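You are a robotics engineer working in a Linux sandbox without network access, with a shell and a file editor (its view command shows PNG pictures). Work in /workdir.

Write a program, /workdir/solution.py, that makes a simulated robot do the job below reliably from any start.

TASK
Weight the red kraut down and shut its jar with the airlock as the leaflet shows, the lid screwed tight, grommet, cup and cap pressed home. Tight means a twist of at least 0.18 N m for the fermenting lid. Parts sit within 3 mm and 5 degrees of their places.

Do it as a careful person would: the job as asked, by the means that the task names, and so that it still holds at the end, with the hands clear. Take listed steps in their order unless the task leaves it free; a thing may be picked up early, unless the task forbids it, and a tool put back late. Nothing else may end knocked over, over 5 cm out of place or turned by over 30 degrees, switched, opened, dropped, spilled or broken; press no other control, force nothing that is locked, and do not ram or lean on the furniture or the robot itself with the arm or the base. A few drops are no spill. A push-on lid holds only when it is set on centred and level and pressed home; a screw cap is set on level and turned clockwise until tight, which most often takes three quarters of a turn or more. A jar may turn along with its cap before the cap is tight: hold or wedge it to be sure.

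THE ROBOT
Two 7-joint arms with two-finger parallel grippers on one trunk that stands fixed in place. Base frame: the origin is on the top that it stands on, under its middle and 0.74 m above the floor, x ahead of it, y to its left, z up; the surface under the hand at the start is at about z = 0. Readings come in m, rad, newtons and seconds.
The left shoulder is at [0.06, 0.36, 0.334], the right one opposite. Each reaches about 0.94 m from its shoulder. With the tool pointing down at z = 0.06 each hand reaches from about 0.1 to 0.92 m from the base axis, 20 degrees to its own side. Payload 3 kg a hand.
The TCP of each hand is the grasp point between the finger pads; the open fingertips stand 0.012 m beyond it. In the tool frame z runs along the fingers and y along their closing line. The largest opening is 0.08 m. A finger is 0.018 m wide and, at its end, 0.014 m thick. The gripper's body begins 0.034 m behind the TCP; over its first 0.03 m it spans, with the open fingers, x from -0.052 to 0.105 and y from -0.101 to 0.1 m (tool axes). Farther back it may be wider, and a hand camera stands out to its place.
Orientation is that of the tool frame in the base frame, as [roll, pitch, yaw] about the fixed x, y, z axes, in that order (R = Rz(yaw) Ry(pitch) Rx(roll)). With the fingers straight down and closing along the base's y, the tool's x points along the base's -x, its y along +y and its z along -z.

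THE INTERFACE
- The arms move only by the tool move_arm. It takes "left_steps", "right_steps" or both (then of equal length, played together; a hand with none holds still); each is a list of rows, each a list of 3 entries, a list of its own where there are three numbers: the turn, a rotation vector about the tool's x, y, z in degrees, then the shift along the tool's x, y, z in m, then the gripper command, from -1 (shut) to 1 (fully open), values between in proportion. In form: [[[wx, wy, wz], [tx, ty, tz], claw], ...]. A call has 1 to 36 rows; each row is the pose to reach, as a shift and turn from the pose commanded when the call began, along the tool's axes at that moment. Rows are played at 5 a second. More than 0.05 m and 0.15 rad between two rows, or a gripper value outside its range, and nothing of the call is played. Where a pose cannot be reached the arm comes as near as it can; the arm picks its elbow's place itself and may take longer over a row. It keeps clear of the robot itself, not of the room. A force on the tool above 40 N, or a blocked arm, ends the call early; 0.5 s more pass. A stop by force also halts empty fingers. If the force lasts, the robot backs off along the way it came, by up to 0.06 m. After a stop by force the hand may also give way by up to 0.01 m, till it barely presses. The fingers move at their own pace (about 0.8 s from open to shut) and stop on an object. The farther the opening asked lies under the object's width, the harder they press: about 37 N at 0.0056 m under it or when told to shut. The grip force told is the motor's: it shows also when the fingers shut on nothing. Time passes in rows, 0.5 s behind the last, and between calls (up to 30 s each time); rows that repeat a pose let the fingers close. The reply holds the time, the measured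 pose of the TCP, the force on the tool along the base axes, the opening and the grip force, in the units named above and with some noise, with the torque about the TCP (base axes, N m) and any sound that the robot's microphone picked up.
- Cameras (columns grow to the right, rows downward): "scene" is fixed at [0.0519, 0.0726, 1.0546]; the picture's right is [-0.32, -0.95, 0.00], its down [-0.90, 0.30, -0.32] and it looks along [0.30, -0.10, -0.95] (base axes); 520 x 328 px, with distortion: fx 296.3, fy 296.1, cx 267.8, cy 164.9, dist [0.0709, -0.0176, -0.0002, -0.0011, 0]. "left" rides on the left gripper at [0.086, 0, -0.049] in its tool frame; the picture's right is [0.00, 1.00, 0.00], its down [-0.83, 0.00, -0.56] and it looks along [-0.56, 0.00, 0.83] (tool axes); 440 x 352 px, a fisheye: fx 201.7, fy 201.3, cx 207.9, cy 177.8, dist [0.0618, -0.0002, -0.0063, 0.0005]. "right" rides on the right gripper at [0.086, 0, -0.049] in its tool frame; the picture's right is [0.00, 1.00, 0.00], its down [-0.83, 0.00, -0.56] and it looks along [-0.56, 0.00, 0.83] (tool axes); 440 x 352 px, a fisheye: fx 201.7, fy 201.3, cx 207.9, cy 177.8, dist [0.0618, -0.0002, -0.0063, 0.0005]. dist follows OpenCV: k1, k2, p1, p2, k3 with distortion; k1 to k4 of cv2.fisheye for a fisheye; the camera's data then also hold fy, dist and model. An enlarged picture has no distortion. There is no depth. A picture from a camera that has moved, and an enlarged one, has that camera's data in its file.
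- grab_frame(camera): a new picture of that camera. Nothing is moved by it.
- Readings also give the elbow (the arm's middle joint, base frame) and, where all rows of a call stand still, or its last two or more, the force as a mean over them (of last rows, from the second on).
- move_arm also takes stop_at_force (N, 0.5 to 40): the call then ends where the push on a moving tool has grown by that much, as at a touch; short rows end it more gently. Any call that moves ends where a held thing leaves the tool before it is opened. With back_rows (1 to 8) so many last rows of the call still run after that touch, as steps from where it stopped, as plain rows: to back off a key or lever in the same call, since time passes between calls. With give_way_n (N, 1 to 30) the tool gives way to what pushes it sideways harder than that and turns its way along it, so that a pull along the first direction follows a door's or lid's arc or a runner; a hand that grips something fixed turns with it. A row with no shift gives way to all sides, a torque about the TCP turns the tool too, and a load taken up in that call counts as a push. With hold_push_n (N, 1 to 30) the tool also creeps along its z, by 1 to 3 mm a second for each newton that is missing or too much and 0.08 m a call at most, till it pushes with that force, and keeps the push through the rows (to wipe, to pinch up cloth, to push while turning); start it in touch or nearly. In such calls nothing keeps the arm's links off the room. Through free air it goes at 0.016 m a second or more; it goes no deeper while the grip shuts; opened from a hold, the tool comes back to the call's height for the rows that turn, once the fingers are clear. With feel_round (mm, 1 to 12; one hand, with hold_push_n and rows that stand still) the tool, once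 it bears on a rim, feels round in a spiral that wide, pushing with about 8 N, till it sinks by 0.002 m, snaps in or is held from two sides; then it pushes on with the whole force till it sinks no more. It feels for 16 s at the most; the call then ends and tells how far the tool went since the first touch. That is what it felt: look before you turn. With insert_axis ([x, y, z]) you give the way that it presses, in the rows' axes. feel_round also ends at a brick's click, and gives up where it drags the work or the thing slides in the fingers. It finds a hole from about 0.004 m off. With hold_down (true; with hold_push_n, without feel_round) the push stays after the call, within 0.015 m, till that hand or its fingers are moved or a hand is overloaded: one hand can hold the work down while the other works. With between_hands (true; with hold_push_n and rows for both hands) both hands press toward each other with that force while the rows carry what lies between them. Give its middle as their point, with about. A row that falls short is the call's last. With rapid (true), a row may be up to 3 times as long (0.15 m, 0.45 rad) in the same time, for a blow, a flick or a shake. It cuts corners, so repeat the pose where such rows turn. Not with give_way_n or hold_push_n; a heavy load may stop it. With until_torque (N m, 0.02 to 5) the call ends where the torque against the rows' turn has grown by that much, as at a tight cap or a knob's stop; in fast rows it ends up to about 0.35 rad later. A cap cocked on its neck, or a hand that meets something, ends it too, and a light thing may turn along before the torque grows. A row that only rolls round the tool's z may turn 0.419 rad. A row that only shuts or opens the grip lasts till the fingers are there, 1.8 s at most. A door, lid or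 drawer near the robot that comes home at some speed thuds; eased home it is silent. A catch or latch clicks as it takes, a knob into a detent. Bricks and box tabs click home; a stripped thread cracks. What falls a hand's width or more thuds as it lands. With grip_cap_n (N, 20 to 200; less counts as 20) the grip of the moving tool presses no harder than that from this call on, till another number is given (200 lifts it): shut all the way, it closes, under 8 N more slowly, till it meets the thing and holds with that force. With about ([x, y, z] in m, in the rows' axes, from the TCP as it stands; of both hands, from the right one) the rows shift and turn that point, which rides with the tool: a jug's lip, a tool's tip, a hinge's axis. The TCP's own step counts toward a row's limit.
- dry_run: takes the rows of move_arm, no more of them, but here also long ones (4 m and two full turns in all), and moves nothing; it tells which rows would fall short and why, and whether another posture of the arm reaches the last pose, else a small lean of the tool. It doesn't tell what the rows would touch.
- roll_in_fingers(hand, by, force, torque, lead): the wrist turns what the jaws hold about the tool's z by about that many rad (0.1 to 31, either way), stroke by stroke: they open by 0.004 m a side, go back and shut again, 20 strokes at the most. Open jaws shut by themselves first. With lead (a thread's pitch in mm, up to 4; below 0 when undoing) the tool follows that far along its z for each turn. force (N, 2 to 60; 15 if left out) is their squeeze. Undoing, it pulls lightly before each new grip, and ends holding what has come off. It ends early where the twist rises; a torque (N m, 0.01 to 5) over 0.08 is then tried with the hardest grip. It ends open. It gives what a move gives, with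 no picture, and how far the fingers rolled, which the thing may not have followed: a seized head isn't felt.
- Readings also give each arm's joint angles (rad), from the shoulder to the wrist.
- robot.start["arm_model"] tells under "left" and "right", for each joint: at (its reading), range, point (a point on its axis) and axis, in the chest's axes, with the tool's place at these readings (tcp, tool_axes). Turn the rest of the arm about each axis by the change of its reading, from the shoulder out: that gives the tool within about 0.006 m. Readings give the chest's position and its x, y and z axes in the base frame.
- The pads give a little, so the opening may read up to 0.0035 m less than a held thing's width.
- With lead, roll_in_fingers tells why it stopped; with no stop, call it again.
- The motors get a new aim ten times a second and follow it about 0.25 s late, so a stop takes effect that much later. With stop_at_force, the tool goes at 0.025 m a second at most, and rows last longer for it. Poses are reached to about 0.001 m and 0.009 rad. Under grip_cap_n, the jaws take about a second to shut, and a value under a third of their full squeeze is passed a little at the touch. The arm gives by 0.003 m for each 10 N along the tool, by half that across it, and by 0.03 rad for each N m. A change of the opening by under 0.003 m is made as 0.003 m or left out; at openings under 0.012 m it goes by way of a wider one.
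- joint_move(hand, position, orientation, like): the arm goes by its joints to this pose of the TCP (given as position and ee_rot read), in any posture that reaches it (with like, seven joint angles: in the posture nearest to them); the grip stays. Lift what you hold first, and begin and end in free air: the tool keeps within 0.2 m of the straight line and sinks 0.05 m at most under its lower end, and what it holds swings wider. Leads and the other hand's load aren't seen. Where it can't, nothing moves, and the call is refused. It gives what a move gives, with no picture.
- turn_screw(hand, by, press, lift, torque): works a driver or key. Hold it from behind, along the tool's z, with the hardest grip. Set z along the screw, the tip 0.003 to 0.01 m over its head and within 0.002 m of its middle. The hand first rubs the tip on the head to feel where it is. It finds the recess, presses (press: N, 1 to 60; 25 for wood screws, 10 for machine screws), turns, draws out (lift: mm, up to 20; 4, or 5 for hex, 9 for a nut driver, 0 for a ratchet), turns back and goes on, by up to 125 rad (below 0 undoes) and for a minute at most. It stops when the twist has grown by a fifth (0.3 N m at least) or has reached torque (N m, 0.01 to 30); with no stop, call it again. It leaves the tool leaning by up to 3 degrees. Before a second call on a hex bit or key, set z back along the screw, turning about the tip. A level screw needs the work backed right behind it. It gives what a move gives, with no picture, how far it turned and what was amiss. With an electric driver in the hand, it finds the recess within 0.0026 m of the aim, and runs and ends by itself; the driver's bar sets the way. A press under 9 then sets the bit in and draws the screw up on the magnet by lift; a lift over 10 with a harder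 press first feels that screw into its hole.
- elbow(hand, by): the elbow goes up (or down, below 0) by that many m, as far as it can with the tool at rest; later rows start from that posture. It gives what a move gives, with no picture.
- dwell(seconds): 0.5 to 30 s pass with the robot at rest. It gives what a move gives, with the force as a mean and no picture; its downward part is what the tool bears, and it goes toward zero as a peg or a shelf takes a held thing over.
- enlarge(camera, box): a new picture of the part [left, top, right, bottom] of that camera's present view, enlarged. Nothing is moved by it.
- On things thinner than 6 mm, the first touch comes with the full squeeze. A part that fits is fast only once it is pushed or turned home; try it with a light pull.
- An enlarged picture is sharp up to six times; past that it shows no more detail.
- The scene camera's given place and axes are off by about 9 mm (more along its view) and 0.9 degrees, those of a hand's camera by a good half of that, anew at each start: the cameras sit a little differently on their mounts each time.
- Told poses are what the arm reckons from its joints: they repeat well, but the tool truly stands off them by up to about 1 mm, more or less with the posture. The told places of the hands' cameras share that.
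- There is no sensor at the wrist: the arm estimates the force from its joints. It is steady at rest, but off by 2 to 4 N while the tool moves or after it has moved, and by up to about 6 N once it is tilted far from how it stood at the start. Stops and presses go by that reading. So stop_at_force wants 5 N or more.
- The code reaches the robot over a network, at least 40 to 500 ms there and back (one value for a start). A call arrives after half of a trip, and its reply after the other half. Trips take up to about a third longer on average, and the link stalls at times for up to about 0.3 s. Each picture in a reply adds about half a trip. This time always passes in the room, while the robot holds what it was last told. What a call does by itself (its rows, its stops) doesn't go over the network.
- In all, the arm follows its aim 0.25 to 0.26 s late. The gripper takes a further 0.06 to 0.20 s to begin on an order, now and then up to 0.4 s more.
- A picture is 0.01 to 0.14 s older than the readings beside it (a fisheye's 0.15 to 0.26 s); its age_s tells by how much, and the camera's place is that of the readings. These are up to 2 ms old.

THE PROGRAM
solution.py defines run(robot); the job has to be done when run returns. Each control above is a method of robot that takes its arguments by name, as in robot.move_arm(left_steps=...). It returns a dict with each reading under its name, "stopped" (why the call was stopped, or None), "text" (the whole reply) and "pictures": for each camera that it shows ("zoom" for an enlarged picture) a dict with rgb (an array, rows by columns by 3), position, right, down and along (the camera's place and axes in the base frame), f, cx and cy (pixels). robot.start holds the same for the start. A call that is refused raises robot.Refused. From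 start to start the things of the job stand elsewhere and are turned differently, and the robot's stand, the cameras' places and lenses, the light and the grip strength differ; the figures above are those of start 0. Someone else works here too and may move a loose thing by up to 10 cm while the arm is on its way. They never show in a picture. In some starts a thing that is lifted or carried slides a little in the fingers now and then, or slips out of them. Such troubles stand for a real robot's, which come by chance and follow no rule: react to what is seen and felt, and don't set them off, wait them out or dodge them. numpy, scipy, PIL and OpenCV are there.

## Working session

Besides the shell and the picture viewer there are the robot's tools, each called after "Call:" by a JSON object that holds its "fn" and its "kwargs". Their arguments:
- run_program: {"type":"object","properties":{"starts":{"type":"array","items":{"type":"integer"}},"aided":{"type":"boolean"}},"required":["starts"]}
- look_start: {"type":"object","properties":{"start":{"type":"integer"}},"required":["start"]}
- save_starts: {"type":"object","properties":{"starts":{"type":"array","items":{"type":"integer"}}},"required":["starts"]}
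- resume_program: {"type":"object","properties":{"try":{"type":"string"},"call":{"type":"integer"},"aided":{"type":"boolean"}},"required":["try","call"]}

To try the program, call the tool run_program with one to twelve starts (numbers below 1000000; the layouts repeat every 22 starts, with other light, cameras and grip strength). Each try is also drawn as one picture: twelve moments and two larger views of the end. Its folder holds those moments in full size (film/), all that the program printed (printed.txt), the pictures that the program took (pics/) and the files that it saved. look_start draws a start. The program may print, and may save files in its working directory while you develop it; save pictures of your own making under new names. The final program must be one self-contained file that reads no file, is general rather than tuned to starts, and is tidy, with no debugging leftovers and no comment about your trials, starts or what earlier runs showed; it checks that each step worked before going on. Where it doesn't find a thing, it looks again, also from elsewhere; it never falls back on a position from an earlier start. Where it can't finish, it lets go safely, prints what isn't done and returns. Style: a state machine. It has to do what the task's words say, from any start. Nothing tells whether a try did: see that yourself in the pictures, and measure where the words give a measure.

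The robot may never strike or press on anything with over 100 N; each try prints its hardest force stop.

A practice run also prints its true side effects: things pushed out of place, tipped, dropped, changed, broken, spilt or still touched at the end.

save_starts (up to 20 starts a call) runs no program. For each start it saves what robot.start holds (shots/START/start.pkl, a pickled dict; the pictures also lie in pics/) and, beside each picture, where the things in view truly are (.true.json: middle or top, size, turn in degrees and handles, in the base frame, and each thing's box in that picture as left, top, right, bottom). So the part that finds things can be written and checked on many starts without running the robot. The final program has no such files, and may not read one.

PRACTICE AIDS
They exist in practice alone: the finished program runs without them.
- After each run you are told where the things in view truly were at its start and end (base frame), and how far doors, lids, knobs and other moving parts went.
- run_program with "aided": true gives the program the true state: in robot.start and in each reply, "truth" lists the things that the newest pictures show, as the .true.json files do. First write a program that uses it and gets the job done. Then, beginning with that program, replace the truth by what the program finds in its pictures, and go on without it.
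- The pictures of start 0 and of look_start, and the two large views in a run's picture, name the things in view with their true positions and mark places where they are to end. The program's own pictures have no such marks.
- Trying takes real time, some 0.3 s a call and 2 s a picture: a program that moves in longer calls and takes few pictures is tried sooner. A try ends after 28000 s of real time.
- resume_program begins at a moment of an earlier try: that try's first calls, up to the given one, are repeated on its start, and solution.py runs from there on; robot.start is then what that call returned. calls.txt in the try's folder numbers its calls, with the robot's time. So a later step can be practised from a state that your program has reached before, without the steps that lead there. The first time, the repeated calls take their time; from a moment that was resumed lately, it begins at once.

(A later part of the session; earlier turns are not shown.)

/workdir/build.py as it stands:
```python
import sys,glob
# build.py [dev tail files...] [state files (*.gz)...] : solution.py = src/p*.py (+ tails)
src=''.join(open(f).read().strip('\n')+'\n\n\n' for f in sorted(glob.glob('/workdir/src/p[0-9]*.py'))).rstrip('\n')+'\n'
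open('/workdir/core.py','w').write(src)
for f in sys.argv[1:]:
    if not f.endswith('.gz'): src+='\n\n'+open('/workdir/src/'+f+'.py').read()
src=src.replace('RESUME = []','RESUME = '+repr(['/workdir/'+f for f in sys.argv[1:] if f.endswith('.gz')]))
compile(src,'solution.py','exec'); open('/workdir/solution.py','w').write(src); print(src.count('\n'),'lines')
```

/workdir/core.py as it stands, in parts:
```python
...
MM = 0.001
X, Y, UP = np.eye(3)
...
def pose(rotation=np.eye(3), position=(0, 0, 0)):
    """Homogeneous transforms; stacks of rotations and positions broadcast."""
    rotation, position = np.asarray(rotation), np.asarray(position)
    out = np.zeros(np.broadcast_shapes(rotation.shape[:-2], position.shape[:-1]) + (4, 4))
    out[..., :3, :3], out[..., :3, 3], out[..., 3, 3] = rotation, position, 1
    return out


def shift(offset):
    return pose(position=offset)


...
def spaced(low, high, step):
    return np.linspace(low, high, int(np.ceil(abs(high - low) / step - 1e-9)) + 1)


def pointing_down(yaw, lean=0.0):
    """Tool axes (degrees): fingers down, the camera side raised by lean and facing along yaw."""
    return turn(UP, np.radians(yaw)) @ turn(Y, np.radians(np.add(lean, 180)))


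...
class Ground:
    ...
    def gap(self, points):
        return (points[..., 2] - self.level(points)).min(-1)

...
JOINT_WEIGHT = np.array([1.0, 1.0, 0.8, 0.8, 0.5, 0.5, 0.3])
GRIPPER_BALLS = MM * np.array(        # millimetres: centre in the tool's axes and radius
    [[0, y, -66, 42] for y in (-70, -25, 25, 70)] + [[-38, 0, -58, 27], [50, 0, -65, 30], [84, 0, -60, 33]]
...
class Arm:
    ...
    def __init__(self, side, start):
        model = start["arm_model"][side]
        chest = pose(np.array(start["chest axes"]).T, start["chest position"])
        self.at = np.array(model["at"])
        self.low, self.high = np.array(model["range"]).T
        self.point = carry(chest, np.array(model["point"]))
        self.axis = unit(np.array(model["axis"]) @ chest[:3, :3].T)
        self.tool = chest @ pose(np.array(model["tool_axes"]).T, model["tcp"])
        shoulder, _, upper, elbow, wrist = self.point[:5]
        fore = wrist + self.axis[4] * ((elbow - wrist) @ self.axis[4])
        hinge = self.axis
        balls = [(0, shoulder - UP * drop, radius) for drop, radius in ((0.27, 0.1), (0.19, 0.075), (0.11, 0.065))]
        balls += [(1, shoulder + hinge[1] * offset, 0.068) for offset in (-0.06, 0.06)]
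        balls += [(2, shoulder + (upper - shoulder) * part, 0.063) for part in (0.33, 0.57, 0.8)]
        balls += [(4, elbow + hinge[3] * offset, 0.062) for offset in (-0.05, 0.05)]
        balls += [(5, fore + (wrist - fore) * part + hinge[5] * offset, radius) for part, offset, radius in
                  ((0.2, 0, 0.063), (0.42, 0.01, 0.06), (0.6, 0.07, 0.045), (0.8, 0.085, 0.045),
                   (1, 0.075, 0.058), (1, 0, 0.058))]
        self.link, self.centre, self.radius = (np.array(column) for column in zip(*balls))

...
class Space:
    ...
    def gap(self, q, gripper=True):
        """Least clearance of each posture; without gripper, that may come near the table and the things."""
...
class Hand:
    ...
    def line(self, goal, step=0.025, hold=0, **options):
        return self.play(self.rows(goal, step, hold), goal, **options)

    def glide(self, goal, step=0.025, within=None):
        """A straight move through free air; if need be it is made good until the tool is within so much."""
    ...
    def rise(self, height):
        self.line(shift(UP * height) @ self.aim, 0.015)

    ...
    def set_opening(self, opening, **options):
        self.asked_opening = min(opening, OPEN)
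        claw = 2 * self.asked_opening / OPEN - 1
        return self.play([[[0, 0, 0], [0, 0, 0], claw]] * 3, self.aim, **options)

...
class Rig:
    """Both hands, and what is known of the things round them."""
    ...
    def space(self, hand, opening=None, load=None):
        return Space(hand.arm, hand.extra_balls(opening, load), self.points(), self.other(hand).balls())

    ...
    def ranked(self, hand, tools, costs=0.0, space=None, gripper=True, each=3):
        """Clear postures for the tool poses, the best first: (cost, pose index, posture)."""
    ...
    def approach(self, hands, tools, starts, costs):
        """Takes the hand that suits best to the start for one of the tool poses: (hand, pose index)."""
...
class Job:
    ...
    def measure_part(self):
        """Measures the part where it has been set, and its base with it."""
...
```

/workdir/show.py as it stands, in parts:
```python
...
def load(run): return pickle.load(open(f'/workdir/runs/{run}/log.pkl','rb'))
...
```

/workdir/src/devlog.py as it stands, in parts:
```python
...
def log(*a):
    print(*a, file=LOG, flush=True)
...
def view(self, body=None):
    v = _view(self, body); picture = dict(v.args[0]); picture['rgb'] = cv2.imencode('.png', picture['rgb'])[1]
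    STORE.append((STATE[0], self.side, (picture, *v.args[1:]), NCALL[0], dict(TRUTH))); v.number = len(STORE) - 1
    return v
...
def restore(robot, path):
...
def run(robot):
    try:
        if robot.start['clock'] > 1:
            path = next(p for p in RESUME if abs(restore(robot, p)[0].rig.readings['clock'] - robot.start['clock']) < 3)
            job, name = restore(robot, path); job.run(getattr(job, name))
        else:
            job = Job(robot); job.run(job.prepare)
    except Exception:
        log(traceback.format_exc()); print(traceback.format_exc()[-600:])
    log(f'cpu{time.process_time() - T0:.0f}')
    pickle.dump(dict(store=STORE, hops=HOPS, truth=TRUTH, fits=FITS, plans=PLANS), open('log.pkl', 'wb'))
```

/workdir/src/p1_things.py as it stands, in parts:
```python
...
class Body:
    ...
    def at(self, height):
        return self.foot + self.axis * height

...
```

View /workdir/v/m.png

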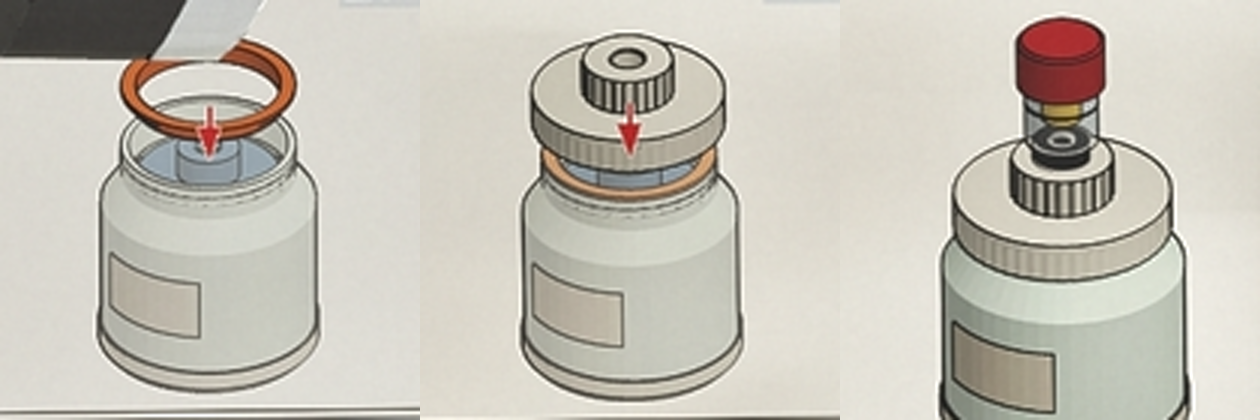

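```bash
cd /workdir && ls runs/016_start18/state* | xargs -n1 basename | tr '\n' ' ' && python3 - <<'E'
p='/workdir/src/devlog.py'; s=open(p).read()
s=s.replace("job, name = restore(robot, path); job.run(getattr(job, name))","job, name = restore(robot, path)\n            probe(job) if 'probe' in globals() else job.run(getattr(job, name))")
open(p,'w').write(s)
E
cat > src/probe.py <<'E'
def tr(hand, *names):
    hand.view()
    log('   TRUTH', ' '.join(f"{n}:{np.array(t['centre']) * 1e3}t{t.get('tilt')}y{t.get('yaw')}" for n, t in TRUTH.items() if any(k in n for k in names)))
def probe(job):
    rig = job.rig; part = job.measure_part()
    tools = pose(pointing_down(np.arange(0, 360, 15)), part.at(0.0105 + 0.012))
    hand, i = rig.approach([rig.busy], tools, shift(UP * 0.04) @ tools, np.zeros(len(tools)))
    hand.set_opening(0.078)
    hand.glide(shift(UP * 0.006) @ tools[i], within=0.0005)
    hand.line(shift(-UP * 0.008) @ tools[i], 0.001, stop_at_force=5)
    tr(hand, 'seal', 'weight', 'disc')
    for force in (4, 8, 14, 22):
        hand.line(hand.aim, hold=10, hold_push_n=force)
        tr(hand, 'seal', 'weight', 'disc')
    hand.rise(0.05)
    tr(hand, 'seal', 'weight', 'disc')
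    job.measure_part()
E
python3 build.py devlog probe runs/016_start18/state_192.gz
```

```text
state_108.gz state_115.gz state_129.gz state_147.gz state_153.gz state_161.gz state_175.gz state_192.gz state_202.gz state_210.gz state_225.gz state_233.gz state_248.gz state_256.gz state_264.gz state_273.gz state_281.gz state_288.gz state_295.gz state_302.gz state_310.gz state_39.gz state_47.gz state_61.gz state_78.gz state_84.gz state_92.gz 1770 lines
```

Call:
{"fn": "resume_program", "kwargs": {"try": "016_start18", "call": 192, "aided": true}}

```text
start 18: the program ran to its end; ended at 305 s after 36 calls; force stops 0; side effects: none; picture: runs/017_start18/film.png
truly, at the start (base frame, m): kraut jar middle [0.279, 0.009, 0.061], turned -114.0 degrees; packing disc middle [0.243, 0.167, 0.025], turned -153.0 degrees; pickling weight middle [0.334, 0.309, 0.024], turned -58.0 degrees; jar seal middle [0.38, 0.194, 0.015], turned -86.0 degrees; airlock bell middle [0.405, -0.231, 0.029], turned 176.0 degrees; fermenting lid middle [0.253, -0.194, 0.03], turned 156.0 degrees; rubber grommet middle [0.263, -0.298, 0.02], turned -169.0 degrees; airlock cup middle [0.38, -0.148, 0.028], turned -171.0 degrees; airlock cap middle [0.447, -0.299, 0.023], turned -49.0 degrees; kraut jar leaflet middle [0.579, 0.055, 0.133], turned -89.0 degrees; kraut jar parts board middle [0.298, 0.228, 0.005], turned -86.0 degrees
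truly, at the end (base frame, m): kraut jar middle [0.279, 0.009, 0.061], turned -114.0 degrees; packing disc middle [0.278, 0.008, 0.103], turned -169.0 degrees; pickling weight middle [0.279, 0.009, 0.106], turned -40.0 degrees; jar seal middle [0.28, 0.009, 0.119], turned -23.0 degrees; airlock bell middle [0.405, -0.231, 0.029], turned 176.0 degrees; fermenting lid middle [0.253, -0.194, 0.03], turned 156.0 degrees; rubber grommet middle [0.263, -0.298, 0.02], turned -169.0 degrees; airlock cup middle [0.38, -0.148, 0.028], turned -171.0 degrees; airlock cap middle [0.447, -0.299, 0.023], turned -49.0 degrees; kraut jar parts board middle [0.298, 0.228, 0.005], turned -86.0 degrees; kraut jar parts board middle [0.315, -0.23, 0.015], turned -90.0 degrees; kraut jar leaflet middle [0.579, 0.055, 0.133], turned -89.0 degrees
```

```bash
cd /workdir && ./lg 017_start18 "measure seal" 30 260
```

```text
 F0 measure seal v[0, 1] foot [279.2 8.4 116.6] tilt 2.9 moved [ 0.6 0.4 -2.1] 2.8deg q0.95 o0.85 err [-0.5 -0.6 -0.2] tilt 3 
 #203 t273 r join -> [280.3 8.4 178.9] F[ 0.6 -0.9 0.4] Tz0.01 w79.6 g0 
 #205 t274 r move 1r [ 0. 0. -0.] [ 0. 0. -0.] c80 -> [280.3 8.5 178.8] F[ 1.2 -1.1 0.9] Tz-0.03 w79.6 g0 
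 #206 t275 r move 3r [0 0 0] c78 -> [280.3 8.5 178.8] F[ 1.2 -1.1 0.9] Tz-0.03 w79.6 g0 
 #207 t276 r move 2r [ 0. 0. 34.] c78 -> [280.7 8.3 145.2] F[ 0.5 -0.2 -0.3] Tz0.02 w79.6 g0 
 #209 t279 r move 15r [ 0. 0. 14.] c78 stop_at_force=5 -> [280.3 8.3 140.6] F[0.8 0.1 1.3] Tz-0.03 w79.6 g0 TOUCH r7
 TRUTH packing disc:[278. 8. 103.]t0y-169.0 pickling weight:[278. 9. 106.]t0y-40.0 jar seal:[280. 9. 122.]t3y-23.0
 #211 t282 r move 11r [0. 0. 0.] c78 hold_push_n=4 -> [280.4 8.5 140.2] F[ 1.1 -1.3 3.9] Tz0.00 w79.6 g0 
 TRUTH packing disc:[278. 8. 103.]t0y-169.0 pickling weight:[278. 9. 106.]t0y-40.0 jar seal:[280. 9. 122.]t3y-23.0
 #213 t285 r move 11r [0. 0. 0.] c78 hold_push_n=8 -> [280.2 8.6 137.6] F[ 0.5 -0.6 7.6] Tz-0.01 w79.6 g0 
 TRUTH packing disc:[278. 8. 103.]t0y-169.0 pickling weight:[278. 9. 106.]t0y-40.0 jar seal:[280. 9. 120.]t1y-23.0
 #215 t288 r move 11r [0. 0. 0.] c78 hold_push_n=14 -> [280.2 8.7 136.3] F[-1.5 -0.3 14. ] Tz-0.03 w79.6 g0 
 TRUTH packing disc:[278. 8. 103.]t0y-169.0 pickling weight:[279. 9. 106.]t0y-40.0 jar seal:[280. 9. 119.]t0y-23.0
 #217 t291 r move 11r [0. 0. 0.] c78 hold_push_n=22 -> [280.2 8.7 136.3] F[-3.3 -3.3 22.7] Tz-0.05 w79.6 g0 
 TRUTH packing disc:[278. 8. 103.]t0y-169.0 pickling weight:[279. 9. 106.]t0y-40.0 jar seal:[280. 9. 119.]t0y-23.0
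 #219 t292 r move 4r [ 0.2 0. -50. ] c78 -> [280.2 8.5 178.5] F[0.1 1.1 0.2] Tz-0.23 w79.6 g0 
 TRUTH packing disc:[278. 8. 103.]t0y-169.0 pickling weight:[279. 9. 106.]t0y-40.0 jar seal:[280. 9. 119.]t0y-23.0
 #221 t296 r join -> [294.5 19.1 189.9] F[ 1.4 -1.1 -0.8] Tz-0.12 w79.6 g0 
 #222 t298 r join -> [307.4 25. 209.9] F[ 0.6 0.6 -2.3] Tz0.06 w79.6 g0 
 #225 t302 r join -> [296.6 18.1 212.1] F[ 1.3 0.1 -0.1] Tz-0.02 w79.6 g0 
 #226 t304 r join -> [293.8 -0.7 213.6] F[1.5 0.3 1.2] Tz-0.05 w79.6 g0 
 F1 measure seal v[8, 9] foot [279.8 8.7 113.9] tilt 0.2 moved [ 0.5 0.3 -2.7] 2.7deg q0.92 o0.85 err [-0.2 -0.3 0.1] tilt 0 
cpu2
```

```bash
cd /workdir && cat /tmp/t_plan.py; cat mock.py; python3 -c "
import pickle
s=pickle.load(open('shots/0/start.pkl','rb')); print(s['arm_model']['left']['range'])
for n in range(20):
    s=pickle.load(open(f'shots/{n}/start.pkl','rb')); print(n,s['chest position'],s['left_position'],s['right_position'])"
```

```text
import sys,time,os; os.environ['OMP_NUM_THREADS']=os.environ['OPENBLAS_NUM_THREADS']='1'; sys.path.insert(0,'/workdir')
from data import *
from multiprocessing import Pool
cv2.setNumThreads(1)
PO=pickle.load(open('v/poses.pkl','rb'))
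def one(a):
    k,L=a
    sv=[s for s in L['store'] if s[0]=='survey']
    G={h:View(*[s for s in sv if s[1]==h][0][2]).balance() for h in SIDES}
    V=[View(*s[2],G[s[1]]) for s in sv]; lf=Leaflet.find(V)
    class R: start=pickle.load(open(f'shots/{k}/start.pkl','rb'))
    job=Job(R); rig=job.rig
    rig.readings.update({'left_joint angles':[0.,-0.83,-0.15,2.56,-0.11,1.41,0.44],'right_joint angles':[-0.13,-0.82,-0.05,2.56,-0.04,1.4,-0.16]})
    for sh in (JAR,)+PARTS:
        r=[Body(sh,f,a) for kk,f,a in PO[sh.name] if kk==k]
        r=r[0] if r else Body.around(sh,np.array(L['truth'][NAME[sh]]['centre']),UP)
        if sh is BELL and k in (5,6): r=Body.around(sh,r.middle,-r.axis)
        rig.bodies[sh]=r
    rig.bodies[STAND]=Body(STAND,[*sightings(STAND,V,(0.38,0),(0.3,0.62),0.025,[lf])[0][:2],0.01])
    g=Ground(V,[lf,rig.bodies[JAR]]); rig.fixtures=np.vstack([lf.points(),g.points()]); out=f'{k}\n'
    while job.steps:
        st=job.step; b=rig.bodies[st.shape]; t=time.time()
        try:
            if sys.argv[1:] and f'{k}{st.shape.name[-4:]}' not in sys.argv: raise Setback('-')
            tools,widths,costs=st.grasps(b,job.stack_points()-job.seat().foot,rig.points(st.shape),g); t1=time.time()-t
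            ways=sorted([(*w,h) for h in rig.hands for w in itertools.islice(rig.approaches(h,tools,tools@shift(-UP*0.07),costs),4)],key=lambda w:w[0])
            out+=f'  {st.shape.name:12s} tilt {b.tilt:3.0f} n{len(tools):3d} min {costs.min():.1f} t{t1:.1f}/{time.time()-t:.1f} '
            for c,i,q,h in ways[:1]:
                hold=inverse(b.frame)@tools[i]; h.load=b.moved(inverse(tools[i])); job.hand=h; lg=job.let_go_height()
                out+=f"{h.side[0]} cost {c:.1f}/{costs[i]:.1f} lean {np.degrees(np.arctan2(hold[2,0],-hold[2,2])):.0f} world {degrees_between(tools[i,:3,2],-UP):.0f} h {hold[2,3]*1e3:.1f} w {widths[i]*1e3:.0f} drop {lg} q{q.round(1)}"
                if lg is not None:
                    T=job.seat().frame@pose(turn(UP,np.radians(np.arange(0,360,15))))@inverse(h.load.frame); clear=job.stack_points()[:,2].max()-job.seat().foot[2]
                    rig.bodies.pop(st.shape); w=next(rig.approaches(h,T,shift(np.cross(T[:,:3,1],UP)*0.065+UP*(clear+0.05))@T,np.zeros(len(T))),None)
                    out+=f' | set {w[0]:.1f} {w[2].round(1)}' if w else ' NO SET'
                h.load=None
            out+='\n'
        except Setback as e: out+=f'  {st.shape.name} {e} {b.foot*1e3} {b.axis}\n'*(str(e)!='-')
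        rig.bodies[st.shape]=job.seat(); job.lookout.stack.append(job.steps.pop(0).shape)
    return out
print(''.join(Pool(2).map(one,list(load()))))
# kinematic stand-in for the robot, to catch slips of the pen before a real try
import sys,pickle,json,os,glob,numpy as np
os.makedirs('/tmp/mock',exist_ok=True)
k=sys.argv[1]; start=pickle.load(open(f'/workdir/shots/{k}/start.pkl','rb'))
truth={t['name']:t for f in glob.glob(f'/workdir/shots/{k}/pics/*.true.json') for t in json.load(open(f))['things']}
zoom=[r for t,r in pickle.load(open('/workdir/runs/008_start0/log.pkl','rb')) if t=='fing_left'][0]['pictures']['zoom']
os.chdir('/tmp/mock'); exec(compile(open('/workdir/solution.py').read(),'solution.py','exec'))
class Mock:
    class Refused(Exception): pass
    def __init__(s):
        s.start=dict(start,truth=list(truth.values())); s.r=dict(s.start); s.arm={h:Arm(h,start) for h in SIDES}
    def T(s,h): return pose(Rotation.from_euler('xyz',s.r[h+'_ee_rot']).as_matrix(),s.r[h+'_position'])
    def set(s,h,T,like):
        _,q=s.arm[h].postures(T[None],300)
        if len(q): s.r[h+'_joint angles']=q[norm(q-like).argmin()]
        s.r[h+'_position']=T[:3,3]; s.r[h+'_ee_rot']=Rotation.from_matrix(T[:3,:3]).as_euler('xyz')
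    def rep(s): return dict(s.r,text='',pictures={})
    def joint_move(s,hand,position,orientation,like): s.set(hand,pose(Rotation.from_euler('xyz',orientation).as_matrix(),position),like); return s.rep()
    def move_arm(s,**k):
        for h in SIDES:
            if h+'_steps' in k:
                w,t,c=k[h+'_steps'][-1]; s.set(h,s.T(h)@pose(Rotation.from_rotvec(w,degrees=True).as_matrix(),t),s.r[h+'_joint angles']); s.r[h+'_width']=(c+1)*0.04
        return s.rep()
    def dwell(s,**k): return s.rep()
    dry_run=roll_in_fingers=dwell
    def enlarge(s,camera,box): return dict(pictures={'zoom':zoom},text='',stopped=None)
    def grab_frame(s,camera): return dict(s.rep(),pictures={camera:start['pictures'][camera]})
run(Mock())
[[-2.86234, 2.86234], [-1.72788, 1.72788], [-2.86234, 2.86234], [0.10472, 3.03687], [-2.86234, 2.86234], [-0.57596, 3.12414], [-3.64774, 2.07694]]
0 [-0.0, 0.0, 0.3341] [0.6822, 0.1512, 0.3368] [0.4757, -0.4343, 0.384]
1 [0.0002, -0.0002, 0.3339] [0.483, 0.0466, 0.3814] [0.4231, -0.3671, 0.3653]
2 [0.0, -0.0, 0.3342] [0.5909, 0.1164, 0.2996] [0.5663, -0.3446, 0.3524]
3 [0.0, 0.0001, 0.3338] [0.553, 0.0876, 0.3005] [0.4725, -0.4118, 0.3452]
4 [0.0, -0.0001, 0.3339] [0.5489, 0.1099, 0.2849] [0.5419, -0.3824, 0.3683]
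5 [0.0, -0.0001, 0.3341] [0.5608, 0.174, 0.34] [0.4945, -0.2724, 0.3118]
6 [0.0, 0.0001, 0.334] [0.5509, -0.009, 0.2957] [0.3835, -0.4566, 0.3166]
7 [-0.0, 0.0, 0.334] [0.5434, 0.0894, 0.2893] [0.5355, -0.3594, 0.3796]
8 [0.0001, 0.0, 0.3341] [0.5485, 0.1103, 0.281] [0.4879, -0.3197, 0.3558]
9 [0.0, 0.0001, 0.3339] [0.6705, 0.1223, 0.3388] [0.4745, -0.3229, 0.3732]
10 [-0.0, 0.0001, 0.334] [0.4831, 0.0461, 0.3837] [0.423, -0.3379, 0.3695]
11 [0.0, 0.0, 0.3339] [0.5544, 0.0801, 0.3627] [0.5334, -0.3037, 0.2815]
12 [0.0, -0.0001, 0.3337] [0.5441, 0.2372, 0.3539] [0.4893, -0.251, 0.3438]
13 [0.0, -0.0001, 0.3341] [0.5348, 0.0849, 0.3164] [0.5576, -0.2901, 0.3178]
14 [-0.0001, -0.0001, 0.3341] [0.4838, -0.0378, 0.3774] [0.4212, -0.4472, 0.3889]
15 [-0.0002, 0.0001, 0.3341] [0.4811, 0.0611, 0.371] [0.4511, -0.2895, 0.3122]
16 [-0.0001, -0.0, 0.334] [0.4756, -0.0957, 0.3564] [0.3816, -0.5009, 0.2946]
17 [-0.0, -0.0002, 0.3341] [0.481, 0.0643, 0.3786] [0.4632, -0.3273, 0.2835]
18 [-0.0001, 0.0001, 0.3342] [0.627, 0.153, 0.2846] [0.527, -0.3667, 0.3795]
19 [-0.0001, 0.0, 0.334] [0.5528, 0.1447, 0.3005] [0.522, -0.3899, 0.3289]
```

```bash
cd /workdir && python3 - <<'E'
p='src/p3_arm.py'; s=open(p).read()
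s=s.replace('''GRIPPER_BALLS = MM''','''EASY_RANGE = [-2.2, -9, -1.9, -9, -2.4, 0.08, -9], [2.2, 9, 1.9, 9, 2.4, 9, 9]     # keeps the arm from twisting up
GRIPPER_BALLS = MM''',1)
s=s.replace('''np.array(model["range"]).T
''','''np.clip(np.array(model["range"]).T, *EASY_RANGE)
''')
open(p,'w').write(s)
E
python3 build.py; cat > /tmp/park.py <<'E'
import sys; sys.path.insert(0,'/workdir')
from core import *; import pickle
np.set_printoptions(precision=2,suppress=True)
class R: start=pickle.load(open('shots/0/start.pkl','rb'))
rig=Rig(R); h=rig.hands[0]
for x,y,z,lean in itertools.product((0.2,0.28),(0.48,0.53),(0.5,0.58),(0,30)):
    w=next(rig.ranked(h,pose(pointing_down(spaced(-90,90,30),lean),[x,y,z])),None)
    print(x,y,z,lean,w and (round(w[0],1),w[1],w[2],rig.space(h).gap(w[2][None])))
E
python3 /tmp/park.py; time python3 /tmp/t_plan.py > /tmp/plan.txt; sed 's/ t[0-9.]*\/[0-9.]*//; s/n *[0-9]* min [0-9.]* //; s/  */ /g' /tmp/plan.txt | cut -c1-170
```

```text
1641 lines
0.2 0.48 0.5 0 (np.float64(0.5), np.int64(4), array([-0.17, -1.21, -0.22,  2.48, -0.21,  1.86,  0.21]), array([0.02]))
0.2 0.48 0.5 30 (np.float64(0.4), np.int64(3), array([-0.11, -0.87, -0.18,  2.33, -0.28,  2.18, -0.3 ]), array([0.07]))
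0.2 0.48 0.58 0 (np.float64(0.4), np.int64(4), array([-0.08, -1.09, -0.21,  2.21, -0.21,  2.01,  0.26]), array([0.05]))
0.2 0.48 0.58 30 (np.float64(0.4), np.int64(3), array([-0.11, -0.77, -0.15,  2.06, -0.29,  2.35, -0.34]), array([0.07]))
0.2 0.53 0.5 0 (np.float64(0.5), np.int64(4), array([-0.26, -1.13, -0.29,  2.44, -0.27,  1.8 ,  0.07]), array([0.03]))
0.2 0.53 0.5 30 (np.float64(0.4), np.int64(3), array([-0.2 , -0.81, -0.23,  2.29, -0.38,  2.12, -0.44]), array([0.02]))
0.2 0.53 0.58 0 (np.float64(0.4), np.int64(4), array([-0.15, -1.03, -0.28,  2.17, -0.26,  1.97,  0.12]), array([0.03]))
0.2 0.53 0.58 30 (np.float64(0.4), np.int64(3), array([-0.17, -0.72, -0.21,  2.03, -0.39,  2.3 , -0.48]), array([0.02]))
0.28 0.48 0.5 0 (np.float64(0.4), np.int64(4), array([-0.13, -0.98, -0.2 ,  2.41, -0.17,  1.7 ,  0.26]), array([0.07]))
0.28 0.48 0.5 30 (np.float64(0.3), np.int64(3), array([-0.07, -0.63, -0.18,  2.19, -0.23,  2.09, -0.25]), array([0.05]))
0.28 0.48 0.58 0 (np.float64(0.4), np.int64(4), array([-0.1 , -0.88, -0.19,  2.15, -0.15,  1.87,  0.26]), array([0.07]))
0.28 0.48 0.58 30 (np.float64(0.3), np.int64(3), array([-0.08, -0.56, -0.16,  1.92, -0.23,  2.27, -0.3 ]), array([0.05]))
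0.28 0.53 0.5 0 (np.float64(0.4), np.int64(4), array([-0.23, -0.91, -0.25,  2.37, -0.19,  1.66,  0.12]), array([0.03]))
0.28 0.53 0.5 30 (np.float64(0.3), np.int64(3), array([-0.18, -0.58, -0.2 ,  2.15, -0.3 ,  2.05, -0.39]), array([0.02]))
0.28 0.53 0.58 0 (np.float64(0.4), np.int64(4), array([-0.19, -0.82, -0.24,  2.11, -0.18,  1.83,  0.12]), array([0.03]))
0.28 0.53 0.58 30 (np.float64(0.3), np.int64(3), array([-0.16, -0.51, -0.19,  1.89, -0.31,  2.24, -0.44]), array([0.02]))
1
 packing disc tilt 0 r cost 1.1/0.3 lean -0 world 0 h 19.7 w 12 drop 0.0 q[ 0.8 0.5 0.5 2.1 -0.4 0.6 -0.3] | set 1.5 [ 0.5 -0.1 0.5 2.6 0.1 0.7 0.1]
 weight tilt 11 r cost 2.4/1.5 lean -8 world 5 h 26.6 w 34 drop 0.0 q[ 1.1 1. 0.3 1.1 -0.3 1.2 -0.5] | set 0.7 [ 0.6 -0.4 0.4 2.8 0.2 0.9 -3.4]
 seal tilt 0 r cost 2.0/1.4 lean -0 world 0 h 15.0 w 8 drop 0.0 q[ 0.5 0.5 0.5 2.1 -0.4 0.6 0.5] | set 0.6 [ 0.7 -0.1 0.4 2.6 0.1 0.6 -1.3]
 lid tilt 0 l cost 1.1/0.3 lean -0 world 0 h 34.6 w 48 drop 0.0 q[ 0.8 0.5 0.5 2. -0.4 0.7 0.3] | set 0.5 [ 0.4 0.1 0.6 2.3 -0.1 0.8 0.3]
 grommet tilt 1 l cost 1.8/0.9 lean -0 world 1 h 21.6 w 28 drop 0.002 q[ 0.9 0.9 0.3 1.4 -0.3 0.9 0.8] | set 0.5 [ 0.8 -0. 0.2 2.4 0. 0.8 1. ]
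 cup tilt 90 l cost 6.4/5.7 lean 80 world 10 h 39.0 w 35 drop 0.0 q[ 0.8 0.7 0.3 1.7 -0.4 0.6 0.4] | set 0.6 [0.2 0.5 0.4 2. 0.8 1.8 0.6]
 bell tilt 0 l cost 3.1/2.3 lean -0 world 0 h 37.3 w 19 drop 0.004 q[ 0.9 0.8 0.4 1.5 -0.3 0.9 0.6] | set 0.5 [ 0.5 -0.1 0.4 2.3 0.1 1. 0.7]
 cap tilt 0 l cost 1.2/0.3 lean -0 world 0 h 18.0 w 42 drop 0.0 q[ 0.9 1.1 0.3 1. -0.3 1.1 0.3] | set 0.5 [ 0.5 -0.1 0.5 2.3 0.1 0.9 0.7]
2
 packing disc tilt 0 r cost 2.5/1.6 lean -16 world 16 h 19.6 w 12 drop 0.0 q[ 0.9 0.8 0.5 1.7 -0.1 0.6 -1.2] | set 0.6 [ 0.7 -0.3 0.5 2.8 0.2 1. -3.2]
 weight tilt 0 r cost 1.6/0.7 lean -0 world 0 h 25.2 w 34 drop 0.0 q[ 0.9 0.9 0.3 1.4 -0.3 0.9 0.1] | set 1.6 [ 0.6 -0.1 0.7 2.6 0.1 0.7 -0.7]
 seal tilt 0 r cost 2.1/1.4 lean -0 world 0 h 15.0 w 8 drop 0.0 q[ 0.7 0.5 0.4 2. -0.3 0.6 0.2] | set 0.7 [ 0.8 -0.1 0.5 2.6 0.1 0.6 -1.4]
 lid tilt 0 l cost 1.1/0.3 lean -0 world 0 h 34.6 w 48 drop 0.0 q[ 0.8 0.5 0.5 2.1 -0.3 0.7 0.3] | set 1.0 [ 0.6 -0.2 0.5 2.6 0.1 0.7 0.7]
 grommet tilt 0 l cost 1.9/1.3 lean -0 world 0 h 24.5 w 28 drop 0.0 q[ 0.5 0.5 0.4 2. -0.3 0.6 0.9] | set 0.9 [ 0.7 -0.1 0.5 2.5 0.1 0.7 0.3]
 cup tilt 90 r cost 6.3/5.0 lean 64 world 28 h 39.8 w 35 drop 0.0 q[-0.2 -0. 0.2 2.8 0.6 0.7 -2.4] | set 0.5 [0.4 0.4 0.4 2. 0.4 1.8 0.5]
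 bell tilt 0 l cost 3.2/2.3 lean -0 world 0 h 37.3 w 19 drop 0.004 q[ 1. 1. 0.3 1.2 -0.3 1. 0.2] | set 0.8 [ 0.6 -0.3 0.5 2.5 0.2 0.9 0.5]
 cap tilt 0 l cost 1.0/0.3 lean -0 world 0 h 18.0 w 42 drop 0.0 q[ 0.6 0.5 0.4 2.1 -0.3 0.6 -0.1] | set 0.8 [ 0.6 -0.3 0.5 2.5 0.2 0.9 0.5]
3
 packing disc tilt 12 r cost 21.9/21.1 lean 56 world 45 h 20.4 w 12 drop None q[0.5 0.7 0.7 2. 0.6 0.7 0.9]
 weight tilt 0 r cost 1.6/0.7 lean -0 world 0 h 25.2 w 34 drop 0.0 q[ 1. 0.9 0.4 1.4 -0.4 0.9 -0.3] | set 0.5 [ 0.5 0.1 0.5 2.3 -0.1 0.7 -0.3]
 seal tilt 0 r cost 1.5/0.8 lean -0 world 0 h 13.5 w 8 drop 0.0 q[ 0.7 0.6 0.3 2. -0.3 0.7 0.5] | set 0.4 [ 0.4 0.2 0.4 2.3 -0.1 0.7 -0.4]
 lid tilt 0 l cost 1.0/0.3 lean -0 world 0 h 34.6 w 48 drop 0.0 q[ 0.7 0.5 0.5 2.1 -0.4 0.6 0.2] | set 0.4 [ 0.4 0.1 0.4 2.3 -0.1 0.8 0.4]
 grommet tilt 0 l cost 1.7/0.9 lean -0 world 0 h 21.6 w 28 drop 0.002 q[ 0.9 0.8 0.4 1.5 -0.4 0.9 -0. ] | set 0.4 [ 0.5 0.1 0.5 2.3 -0.1 0.8 -0.1]
 cup tilt 107 r cost 9.0/8.4 lean 80 world 34 h 35.8 w 35 drop 0.0 q[-0. 0.1 -0.2 2.6 0.5 0.9 -2.2] | set 0.6 [-0. 0.3 0.3 2.2 1. 1.6 0.6]
 bell tilt 0 l cost 3.0/2.3 lean -0 world 0 h 37.3 w 19 drop 0.004 q[ 0.8 0.7 0.4 1.7 -0.3 0.8 0.2] | set 0.4 [ 0.1 -0. 0.8 2.2 0. 1. 0.3]
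 cap tilt 19 r cost 0.7/0.3 lean -0 world 19 h 18.0 w 42 drop 0.0 q[-0. 0.2 0. 2.4 0.3 0.7 0.7] | set 0.4 [ 0.1 -0. 0.8 2.2 0. 0.9 0.1]
4
 packing disc tilt 0 r cost 2.6/1.4 lean -16 world 16 h 19.6 w 12 drop 0.0 q[ 0.3 0.8 1. 2.2 -1.1 0.5 -0.2] | set 0.5 [ 0.5 -0.2 0.5 2.7 0.4 0.9 -2.6]
 weight tilt 0 r cost 1.6/0.7 lean -0 world 0 h 25.2 w 34 drop 0.0 q[ 0.9 0.8 0.4 1.5 -0.4 0.9 -0.1] | set 0.9 [ 1. -0. 0. 2.5 0. 0.7 -0. ]
 seal tilt 1 r cost 1.4/0.8 lean -0 world 1 h 13.5 w 8 drop 0.0 q[ 0.4 0.5 0.5 2.1 -0.4 0.6 1.2] | set 0.5 [ 0.5 0. 0.6 2.5 -0. 0.7 -1. ]
 lid tilt 0 l cost 1.1/0.3 lean -0 world 0 h 34.6 w 48 drop 0.0 q[ 0.8 0.5 0.4 2.1 -0.3 0.7 0.3] | set 0.8 [ 0.3 -0.3 0.9 2.6 0.4 0.7 -2. ]
 grommet tilt 0 l cost 1.7/1.0 lean -0 world 0 h 21.6 w 28 drop 0.002 q[ 0.8 0.7 0.2 1.7 -0.2 0.8 1.6] | set 0.5 [ 0.7 -0. 0.3 2.4 0. 0.7 0.5]
 cup tilt 90 r cost 4.8/4.3 lean 56 world 34 h 40.2 w 35 drop 0.0 q[ 0. 0.2 -0. 2.5 0.6 0.9 -2.7] | set 0.5 [0.3 0.3 0.3 2. 0.5 1.7 0.5]
 bell tilt 0 l cost 2.9/2.3 lean -0 world 0 h 37.3 w 19 drop 0.004 q[ 0.7 0.5 0.4 2.1 -0.3 0.6 0.8] | set 0.5 [ 0.6 -0.1 0.4 2.3 0.1 0.9 0.2]
 cap tilt 0 l cost 1.2/0.3 lean -0 world 0 h 18.0 w 42 drop 0.0 q[ 0.9 0.9 0.3 1.4 -0.3 0.9 0.3] | set 0.5 [ 0.5 -0.1 0.5 2.4 0.1 0.9 0.2]
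5
 packing disc tilt 0 r cost 5.1/4.3 lean 40 world 40 h 31.3 w 12 drop 0.0 q[0.7 0.8 0.6 1.8 0.4 0.9 1.1] | set 0.5 [0.5 0.3 0.4 2.1 0.3 1.4 0.5]
 weight tilt 0 r cost 1.6/0.7 lean -0 world 0 h 25.2 w 34 drop 0.0 q[ 1. 0.9 0.3 1.4 -0.3 0.9 0. ] | set 0.9 [ 0.2 0. 1. 2.5 -0. 0.7 -0.1]
 seal tilt 0 r cost 2.1/1.4 lean -0 world 0 h 15.0 w 8 drop 0.0 q[ 0.7 0.5 0.4 2. -0.3 0.6 0.6] | set 0.6 [ 0.6 0.1 0.6 2.4 -0.1 0.7 -0.8]
 lid tilt 0 l cost 1.0/0.3 lean -0 world 0 h 34.6 w 48 drop 0.0 q[ 0.8 0.5 0.4 2.1 -0.3 0.7 0.2] | set 1.4 [ 0.5 -0.2 0.5 2.6 0.1 0.7 0.2]
 grommet tilt 0 l cost 2.2/1.4 lean -0 world 0 h 24.5 w 28 drop 0.0 q[ 0.7 0.9 0.3 1.3 -0.3 0.9 1.5] | set 1.3 [ 0.5 -0.2 0.5 2.6 0.2 0.7 0.4]
 cup tilt 90 l cost 6.1/5.1 lean 72 world 18 h 39.4 w 35 drop 0.0 q[ 1. 0.7 0.3 1.7 -0.8 0.6 1.2] | set 0.5 [0.3 0.3 0.4 2.1 0.6 1.8 0.5]
 bell tilt 90 l cost 29.1/28.5 lean -174 world 0 h 18.8 w 38 drop None q[ 0.5 0.5 0.4 2.1 -0.4 0.6 1. ]
 cap tilt 0 l cost 1.3/0.3 lean -0 world 0 h 18.0 w 42 drop 0.0 q[ 0.9 1.1 0.3 1. -0.3 1.1 0.1] | set 1.1 [ 0.4 -0.3 0.6 2.5 0.2 0.9 0.3]
6
 packing disc tilt 0 r cost 1.0/0.3 lean -0 world 0 h 19.7 w 12 drop 0.0 q[ 0.3 0.4 0.7 2.3 -0.5 0.6 0. ] | set 3.0 [-0.6 1.3 1.8 2.7 -1.3 1.4 0.3]
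 weight tilt 0 r cost 1.5/0.7 lean -0 world 0 h 25.2 w 34 drop 0.0 q[ 0.8 0.5 0.5 2.1 -0.4 0.6 -0.5] | set 2.8 [ 0.2 -0.4 1. 2.7 0.5 0.7 -0.3]
 seal tilt 0 r cost 1.5/0.8 lean -0 world 0 h 13.5 w 8 drop 0.0 q[ 0.7 0.7 0.3 1.7 -0.3 0.8 0.8] | set 1.7 [ 0.7 -0.3 0.6 2.7 0.2 0.6 -1.3]
 lid tilt 1 l cost 1.2/0.3 lean -0 world 1 h 34.6 w 48 drop 0.0 q[ 1. 0.7 0.4 1.7 -0.4 0.8 -0.8] | set 0.6 [ 0.7 0.1 0.5 2.3 -0.1 0.7 0.2]
 grommet tilt 0 l cost 1.6/0.9 lean -0 world 0 h 21.6 w 28 drop 0.002 q[ 0.8 0.8 0.3 1.5 -0.2 0.9 1. ] | set 0.6 [ 0.5 -0. 0.6 2.4 0. 0.8 0.9]
 cup tilt 90 l cost 27.0/26.1 lean 178 world 0 h 33.0 w 66 drop None q[ 0.9 0.9 0.3 1.4 -0.3 0.9 -0.4]
 bell tilt 90 l cost 10.6/9.2 lean 72 world 18 h 29.0 w 19 drop 0.012 q[ 1.2 1.1 0.1 1.1 0. 0.7 -0.4] | set 0.6 [0.4 0.4 0.4 1.9 0.7 1.8 0.7]
 cap tilt 3 l cost 1.1/0.3 lean -0 world 3 h 18.0 w 42 drop 0.0 q[ 0.8 0.8 0.4 1.6 -0.4 0.9 0.8] | set 0.5 [ 0.7 -0.1 0.5 2.3 0. 0.9 0.4]
9
 packing disc tilt 1 r cost 2.8/1.9 lean -24 world 23 h 21.5 w 12 drop 0.0 q[ 0.9 0.6 0.4 2. 0.3 0.6 -1.8] | set 0.5 [ 0.4 -0.1 0.6 2.5 0.5 1. -2.5]
 weight tilt 0 r cost 1.7/0.7 lean -0 world 0 h 25.2 w 34 drop 0.0 q[ 1. 0.9 0.4 1.3 -0.4 1. 0.2] | set 0.6 [ 0.3 0.1 0.6 2.4 -0.1 0.7 -0. ]
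 seal tilt 0 r cost 1.5/0.8 lean -0 world 0 h 13.5 w 8 drop 0.0 q[ 0.7 0.5 0.4 2. -0.3 0.6 0.9] | set 0.5 [ 0.5 0.1 0.5 2.3 -0.1 0.7 -0.5]
 lid tilt 0 l cost 1.0/0.3 lean -0 world 0 h 34.6 w 48 drop 0.0 q[ 0.8 0.4 0.5 2.1 -0.3 0.6 0.4] | set 0.5 [ 0.6 0. 0.3 2.4 -0. 0.7 -0.1]
 grommet tilt 0 l cost 1.8/0.9 lean -0 world 0 h 21.6 w 28 drop 0.002 q[ 1. 0.9 0.4 1.4 -0.4 0.9 -0.8] | set 0.4 [ 0.1 0. 0.9 2.4 -0. 0.8 0.2]
 cup tilt 89 r cost 25.0/24.5 lean -112 world 23 h 21.3 w 35 drop None q[ 0.3 0.3 0.3 2.4 0.4 0.7 -2.5]
 bell tilt 0 l cost 3.1/2.3 lean -0 world 0 h 37.3 w 19 drop 0.004 q[ 0.9 0.8 0.4 1.4 -0.3 0.9 1. ] | set 0.4 [ 0.5 -0.1 0.4 2.3 0.1 0.9 0.6]
 cap tilt 0 l cost 1.1/0.3 lean -0 world 0 h 18.0 w 42 drop 0.0 q[ 0.8 0.8 0.3 1.5 -0.3 0.9 0.5] | set 0.4 [ 0.4 -0.1 0.4 2.4 0.1 0.9 0.6]
11
 packing disc tilt 10 r cost 3.2/2.0 lean -24 world 17 h 21.5 w 12 drop 0.0 q[ 0.2 0.9 1.1 2.2 -1.2 0.6 -0.4] | set 0.5 [ 0.5 -0.1 0.6 2.5 0.5 1. -2.4]
 weight tilt 0 r cost 1.5/0.7 lean -0 world 0 h 25.2 w 34 drop 0.0 q[ 0.8 0.6 0.4 2. -0.3 0.7 -0.1] | set 0.6 [ 0.6 0.1 0.5 2.4 -0.1 0.7 -0.2]
 seal tilt 0 r cost 1.6/0.8 lean -0 world 0 h 13.5 w 8 drop 0.0 q[ 0.8 0.8 0.3 1.5 -0.3 0.9 1. ] | set 0.5 [ 0.5 0.1 0.5 2.3 -0.1 0.7 -0.7]
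 lid tilt 0 l cost 1.0/0.3 lean -0 world 0 h 34.6 w 48 drop 0.0 q[ 0.5 0.4 0.6 2.2 -0.4 0.6 0.6] | set 0.7 [ 0.5 -0.1 0.4 2.5 0. 0.7 0.4]
 grommet tilt 0 l cost 1.6/0.9 lean -0 world 0 h 21.6 w 28 drop 0.002 q[ 0.8 0.7 0.3 1.7 -0.3 0.8 0.1] | set 0.6 [ 0.5 -0.1 0.4 2.5 0.1 0.7 0.6]
 cup tilt 90 l cost 6.6/5.1 lean 64 world 28 h 39.8 w 35 drop 0.0 q[ 1.6 0.9 -0.6 1.5 0. 1.1 1.8] | set 0.5 [0.2 0.3 0.3 2.1 0.6 1.7 0.6]
 bell tilt 0 l cost 3.1/2.3 lean -0 world 0 h 37.3 w 19 drop 0.004 q[ 0.9 0.9 0.3 1.4 -0.3 1. 0.6] | set 0.5 [ 0.5 -0.2 0.4 2.4 0.1 0.9 0.3]
 cap tilt 18 r cost 1.2/0.7 lean -0 world 18 h 20.0 w 42 drop 0.0 q[ 0.4 0.3 0.3 2.4 -0.5 0.8 -1.3] | set 0.4 [ 0.6 -0.1 0.4 2.3 0. 0.9 -0.3]
14
 packing disc tilt 0 r cost 1.0/0.3 lean -0 world 0 h 19.7 w 12 drop 0.0 q[ 0.8 0.7 0.4 1.8 -0.3 0.7 -0.1] | set 2.8 [-0.3 -0.6 1.2 2.7 0.8 0.9 -0.3]
 weight tilt 0 r cost 1.5/0.7 lean -0 world 0 h 25.2 w 34 drop 0.0 q[ 0.9 0.6 0.5 2. -0.4 0.7 -0.2] | set 2.7 [-0.3 -0.7 1.2 2.7 0.9 0.9 -0.3]
 seal tilt 0 r cost 1.5/0.8 lean -0 world 0 h 13.5 w 8 drop 0.0 q[ 0.2 0.5 0.6 2.3 -0.5 0.6 -0.8] | set 1.8 [ 0.6 -0.3 0.5 2.8 0.3 0.6 -1.5]
 lid tilt 0 l cost 1.1/0.3 lean -0 world 0 h 34.6 w 48 drop 0.0 q[ 0.9 0.6 0.4 1.8 -0.3 0.8 -2.4] | set 0.6 [ 0.7 0.2 0.5 2.1 -0.2 0.8 0.2]
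 grommet tilt 0 l cost 2.3/0.9 lean -0 world 0 h 21.6 w 28 drop 0.002 q[ 1.2 1.2 0.1 0.7 -0.1 1.2 0.3] | set 0.5 [ 0.6 0.2 0.5 2.1 -0.2 0.8 0.5]
 cup tilt 0 r cost 2.5/2.1 lean -16 world 16 h 41.4 w 35 drop 0.0 q[-0.2 0.4 0. 2.2 0.3 0.7 -2.4] | set 0.9 [ 0.6 -0.7 0.4 2.9 0.3 1.2 -3.2]
 bell tilt 0 l cost 3.0/2.3 lean -0 world 0 h 37.3 w 19 drop 0.004 q[ 0.7 0.7 0.4 1.6 -0.3 0.9 1.2] | set 0.5 [ 0.6 0.1 0.6 2. -0.1 1. 0.2]
 cap tilt 0 l cost 1.3/0.3 lean -0 world 0 h 18.0 w 42 drop 0.0 q[ 1. 1. 0.3 1.1 -0.3 1. 0.1] | set 0.5 [ 0.7 0.1 0.5 2.1 -0.1 1. 0.2]
17
 packing disc tilt 0 r cost 1.1/0.3 lean -0 world 0 h 19.7 w 12 drop 0.0 q[ 0.5 0.5 0.7 2.3 -0.6 0.6 -0.8] | set 1.4 [ 0.7 -0.1 0.4 2.5 0. 0.7 -0.2]
 weight tilt 0 r cost 1.6/0.7 lean -0 world 0 h 25.2 w 34 drop 0.0 q[ 0.9 0.9 0.4 1.4 -0.3 0.9 -0.4] | set 1.5 [ 0.1 -0.2 1.1 2.6 0.3 0.7 -0.8]
 seal tilt 0 r cost 2.0/1.4 lean -0 world 0 h 15.0 w 8 drop 0.0 q[ 0.6 0.5 0.4 2.1 -0.3 0.6 0.2] | set 0.6 [ 0.7 -0. 0.5 2.5 0. 0.6 -1.2]
 lid tilt 0 l cost 1.1/0.3 lean -0 world 0 h 34.6 w 48 drop 0.0 q[ 0.8 0.5 0.5 2.1 -0.3 0.7 0.3] | set 0.8 [ 0.6 -0.1 0.5 2.5 0. 0.7 0.3]
 grommet tilt 179 l cost 97.0/96.1 lean 160 world 20 h 4.2 w 28 drop None q[ 0.9 0.9 0.4 1.5 -0.1 0.5 -0.9]
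 cup tilt 89 r cost 9.2/8.8 lean 88 world 22 h 51.5 w 35 drop 0.0 q[ 0.4 0.3 0.2 2.4 -0.1 0.9 1.6] | set 0.5 [0.2 0.4 0.3 2.1 0.8 1.9 0.5]
 bell tilt 0 l cost 2.9/2.3 lean -0 world 0 h 37.3 w 19 drop 0.004 q[ 0.7 0.7 0.3 1.7 -0.3 0.8 0.8] | set 0.6 [ 0.6 -0.3 0.4 2.4 0.1 0.9 0.7]
 cap tilt 0 l cost 1.2/0.3 lean -0 world 0 h 18.0 w 42 drop 0.0 q[ 0.9 1.1 0.3 1. -0.3 1.1 1.1] | set 0.6 [ 0.6 -0.2 0.5 2.4 0.1 0.9 0.2]

real	2m36.743s
user	4m17.071s
sys	0m4.887s
```

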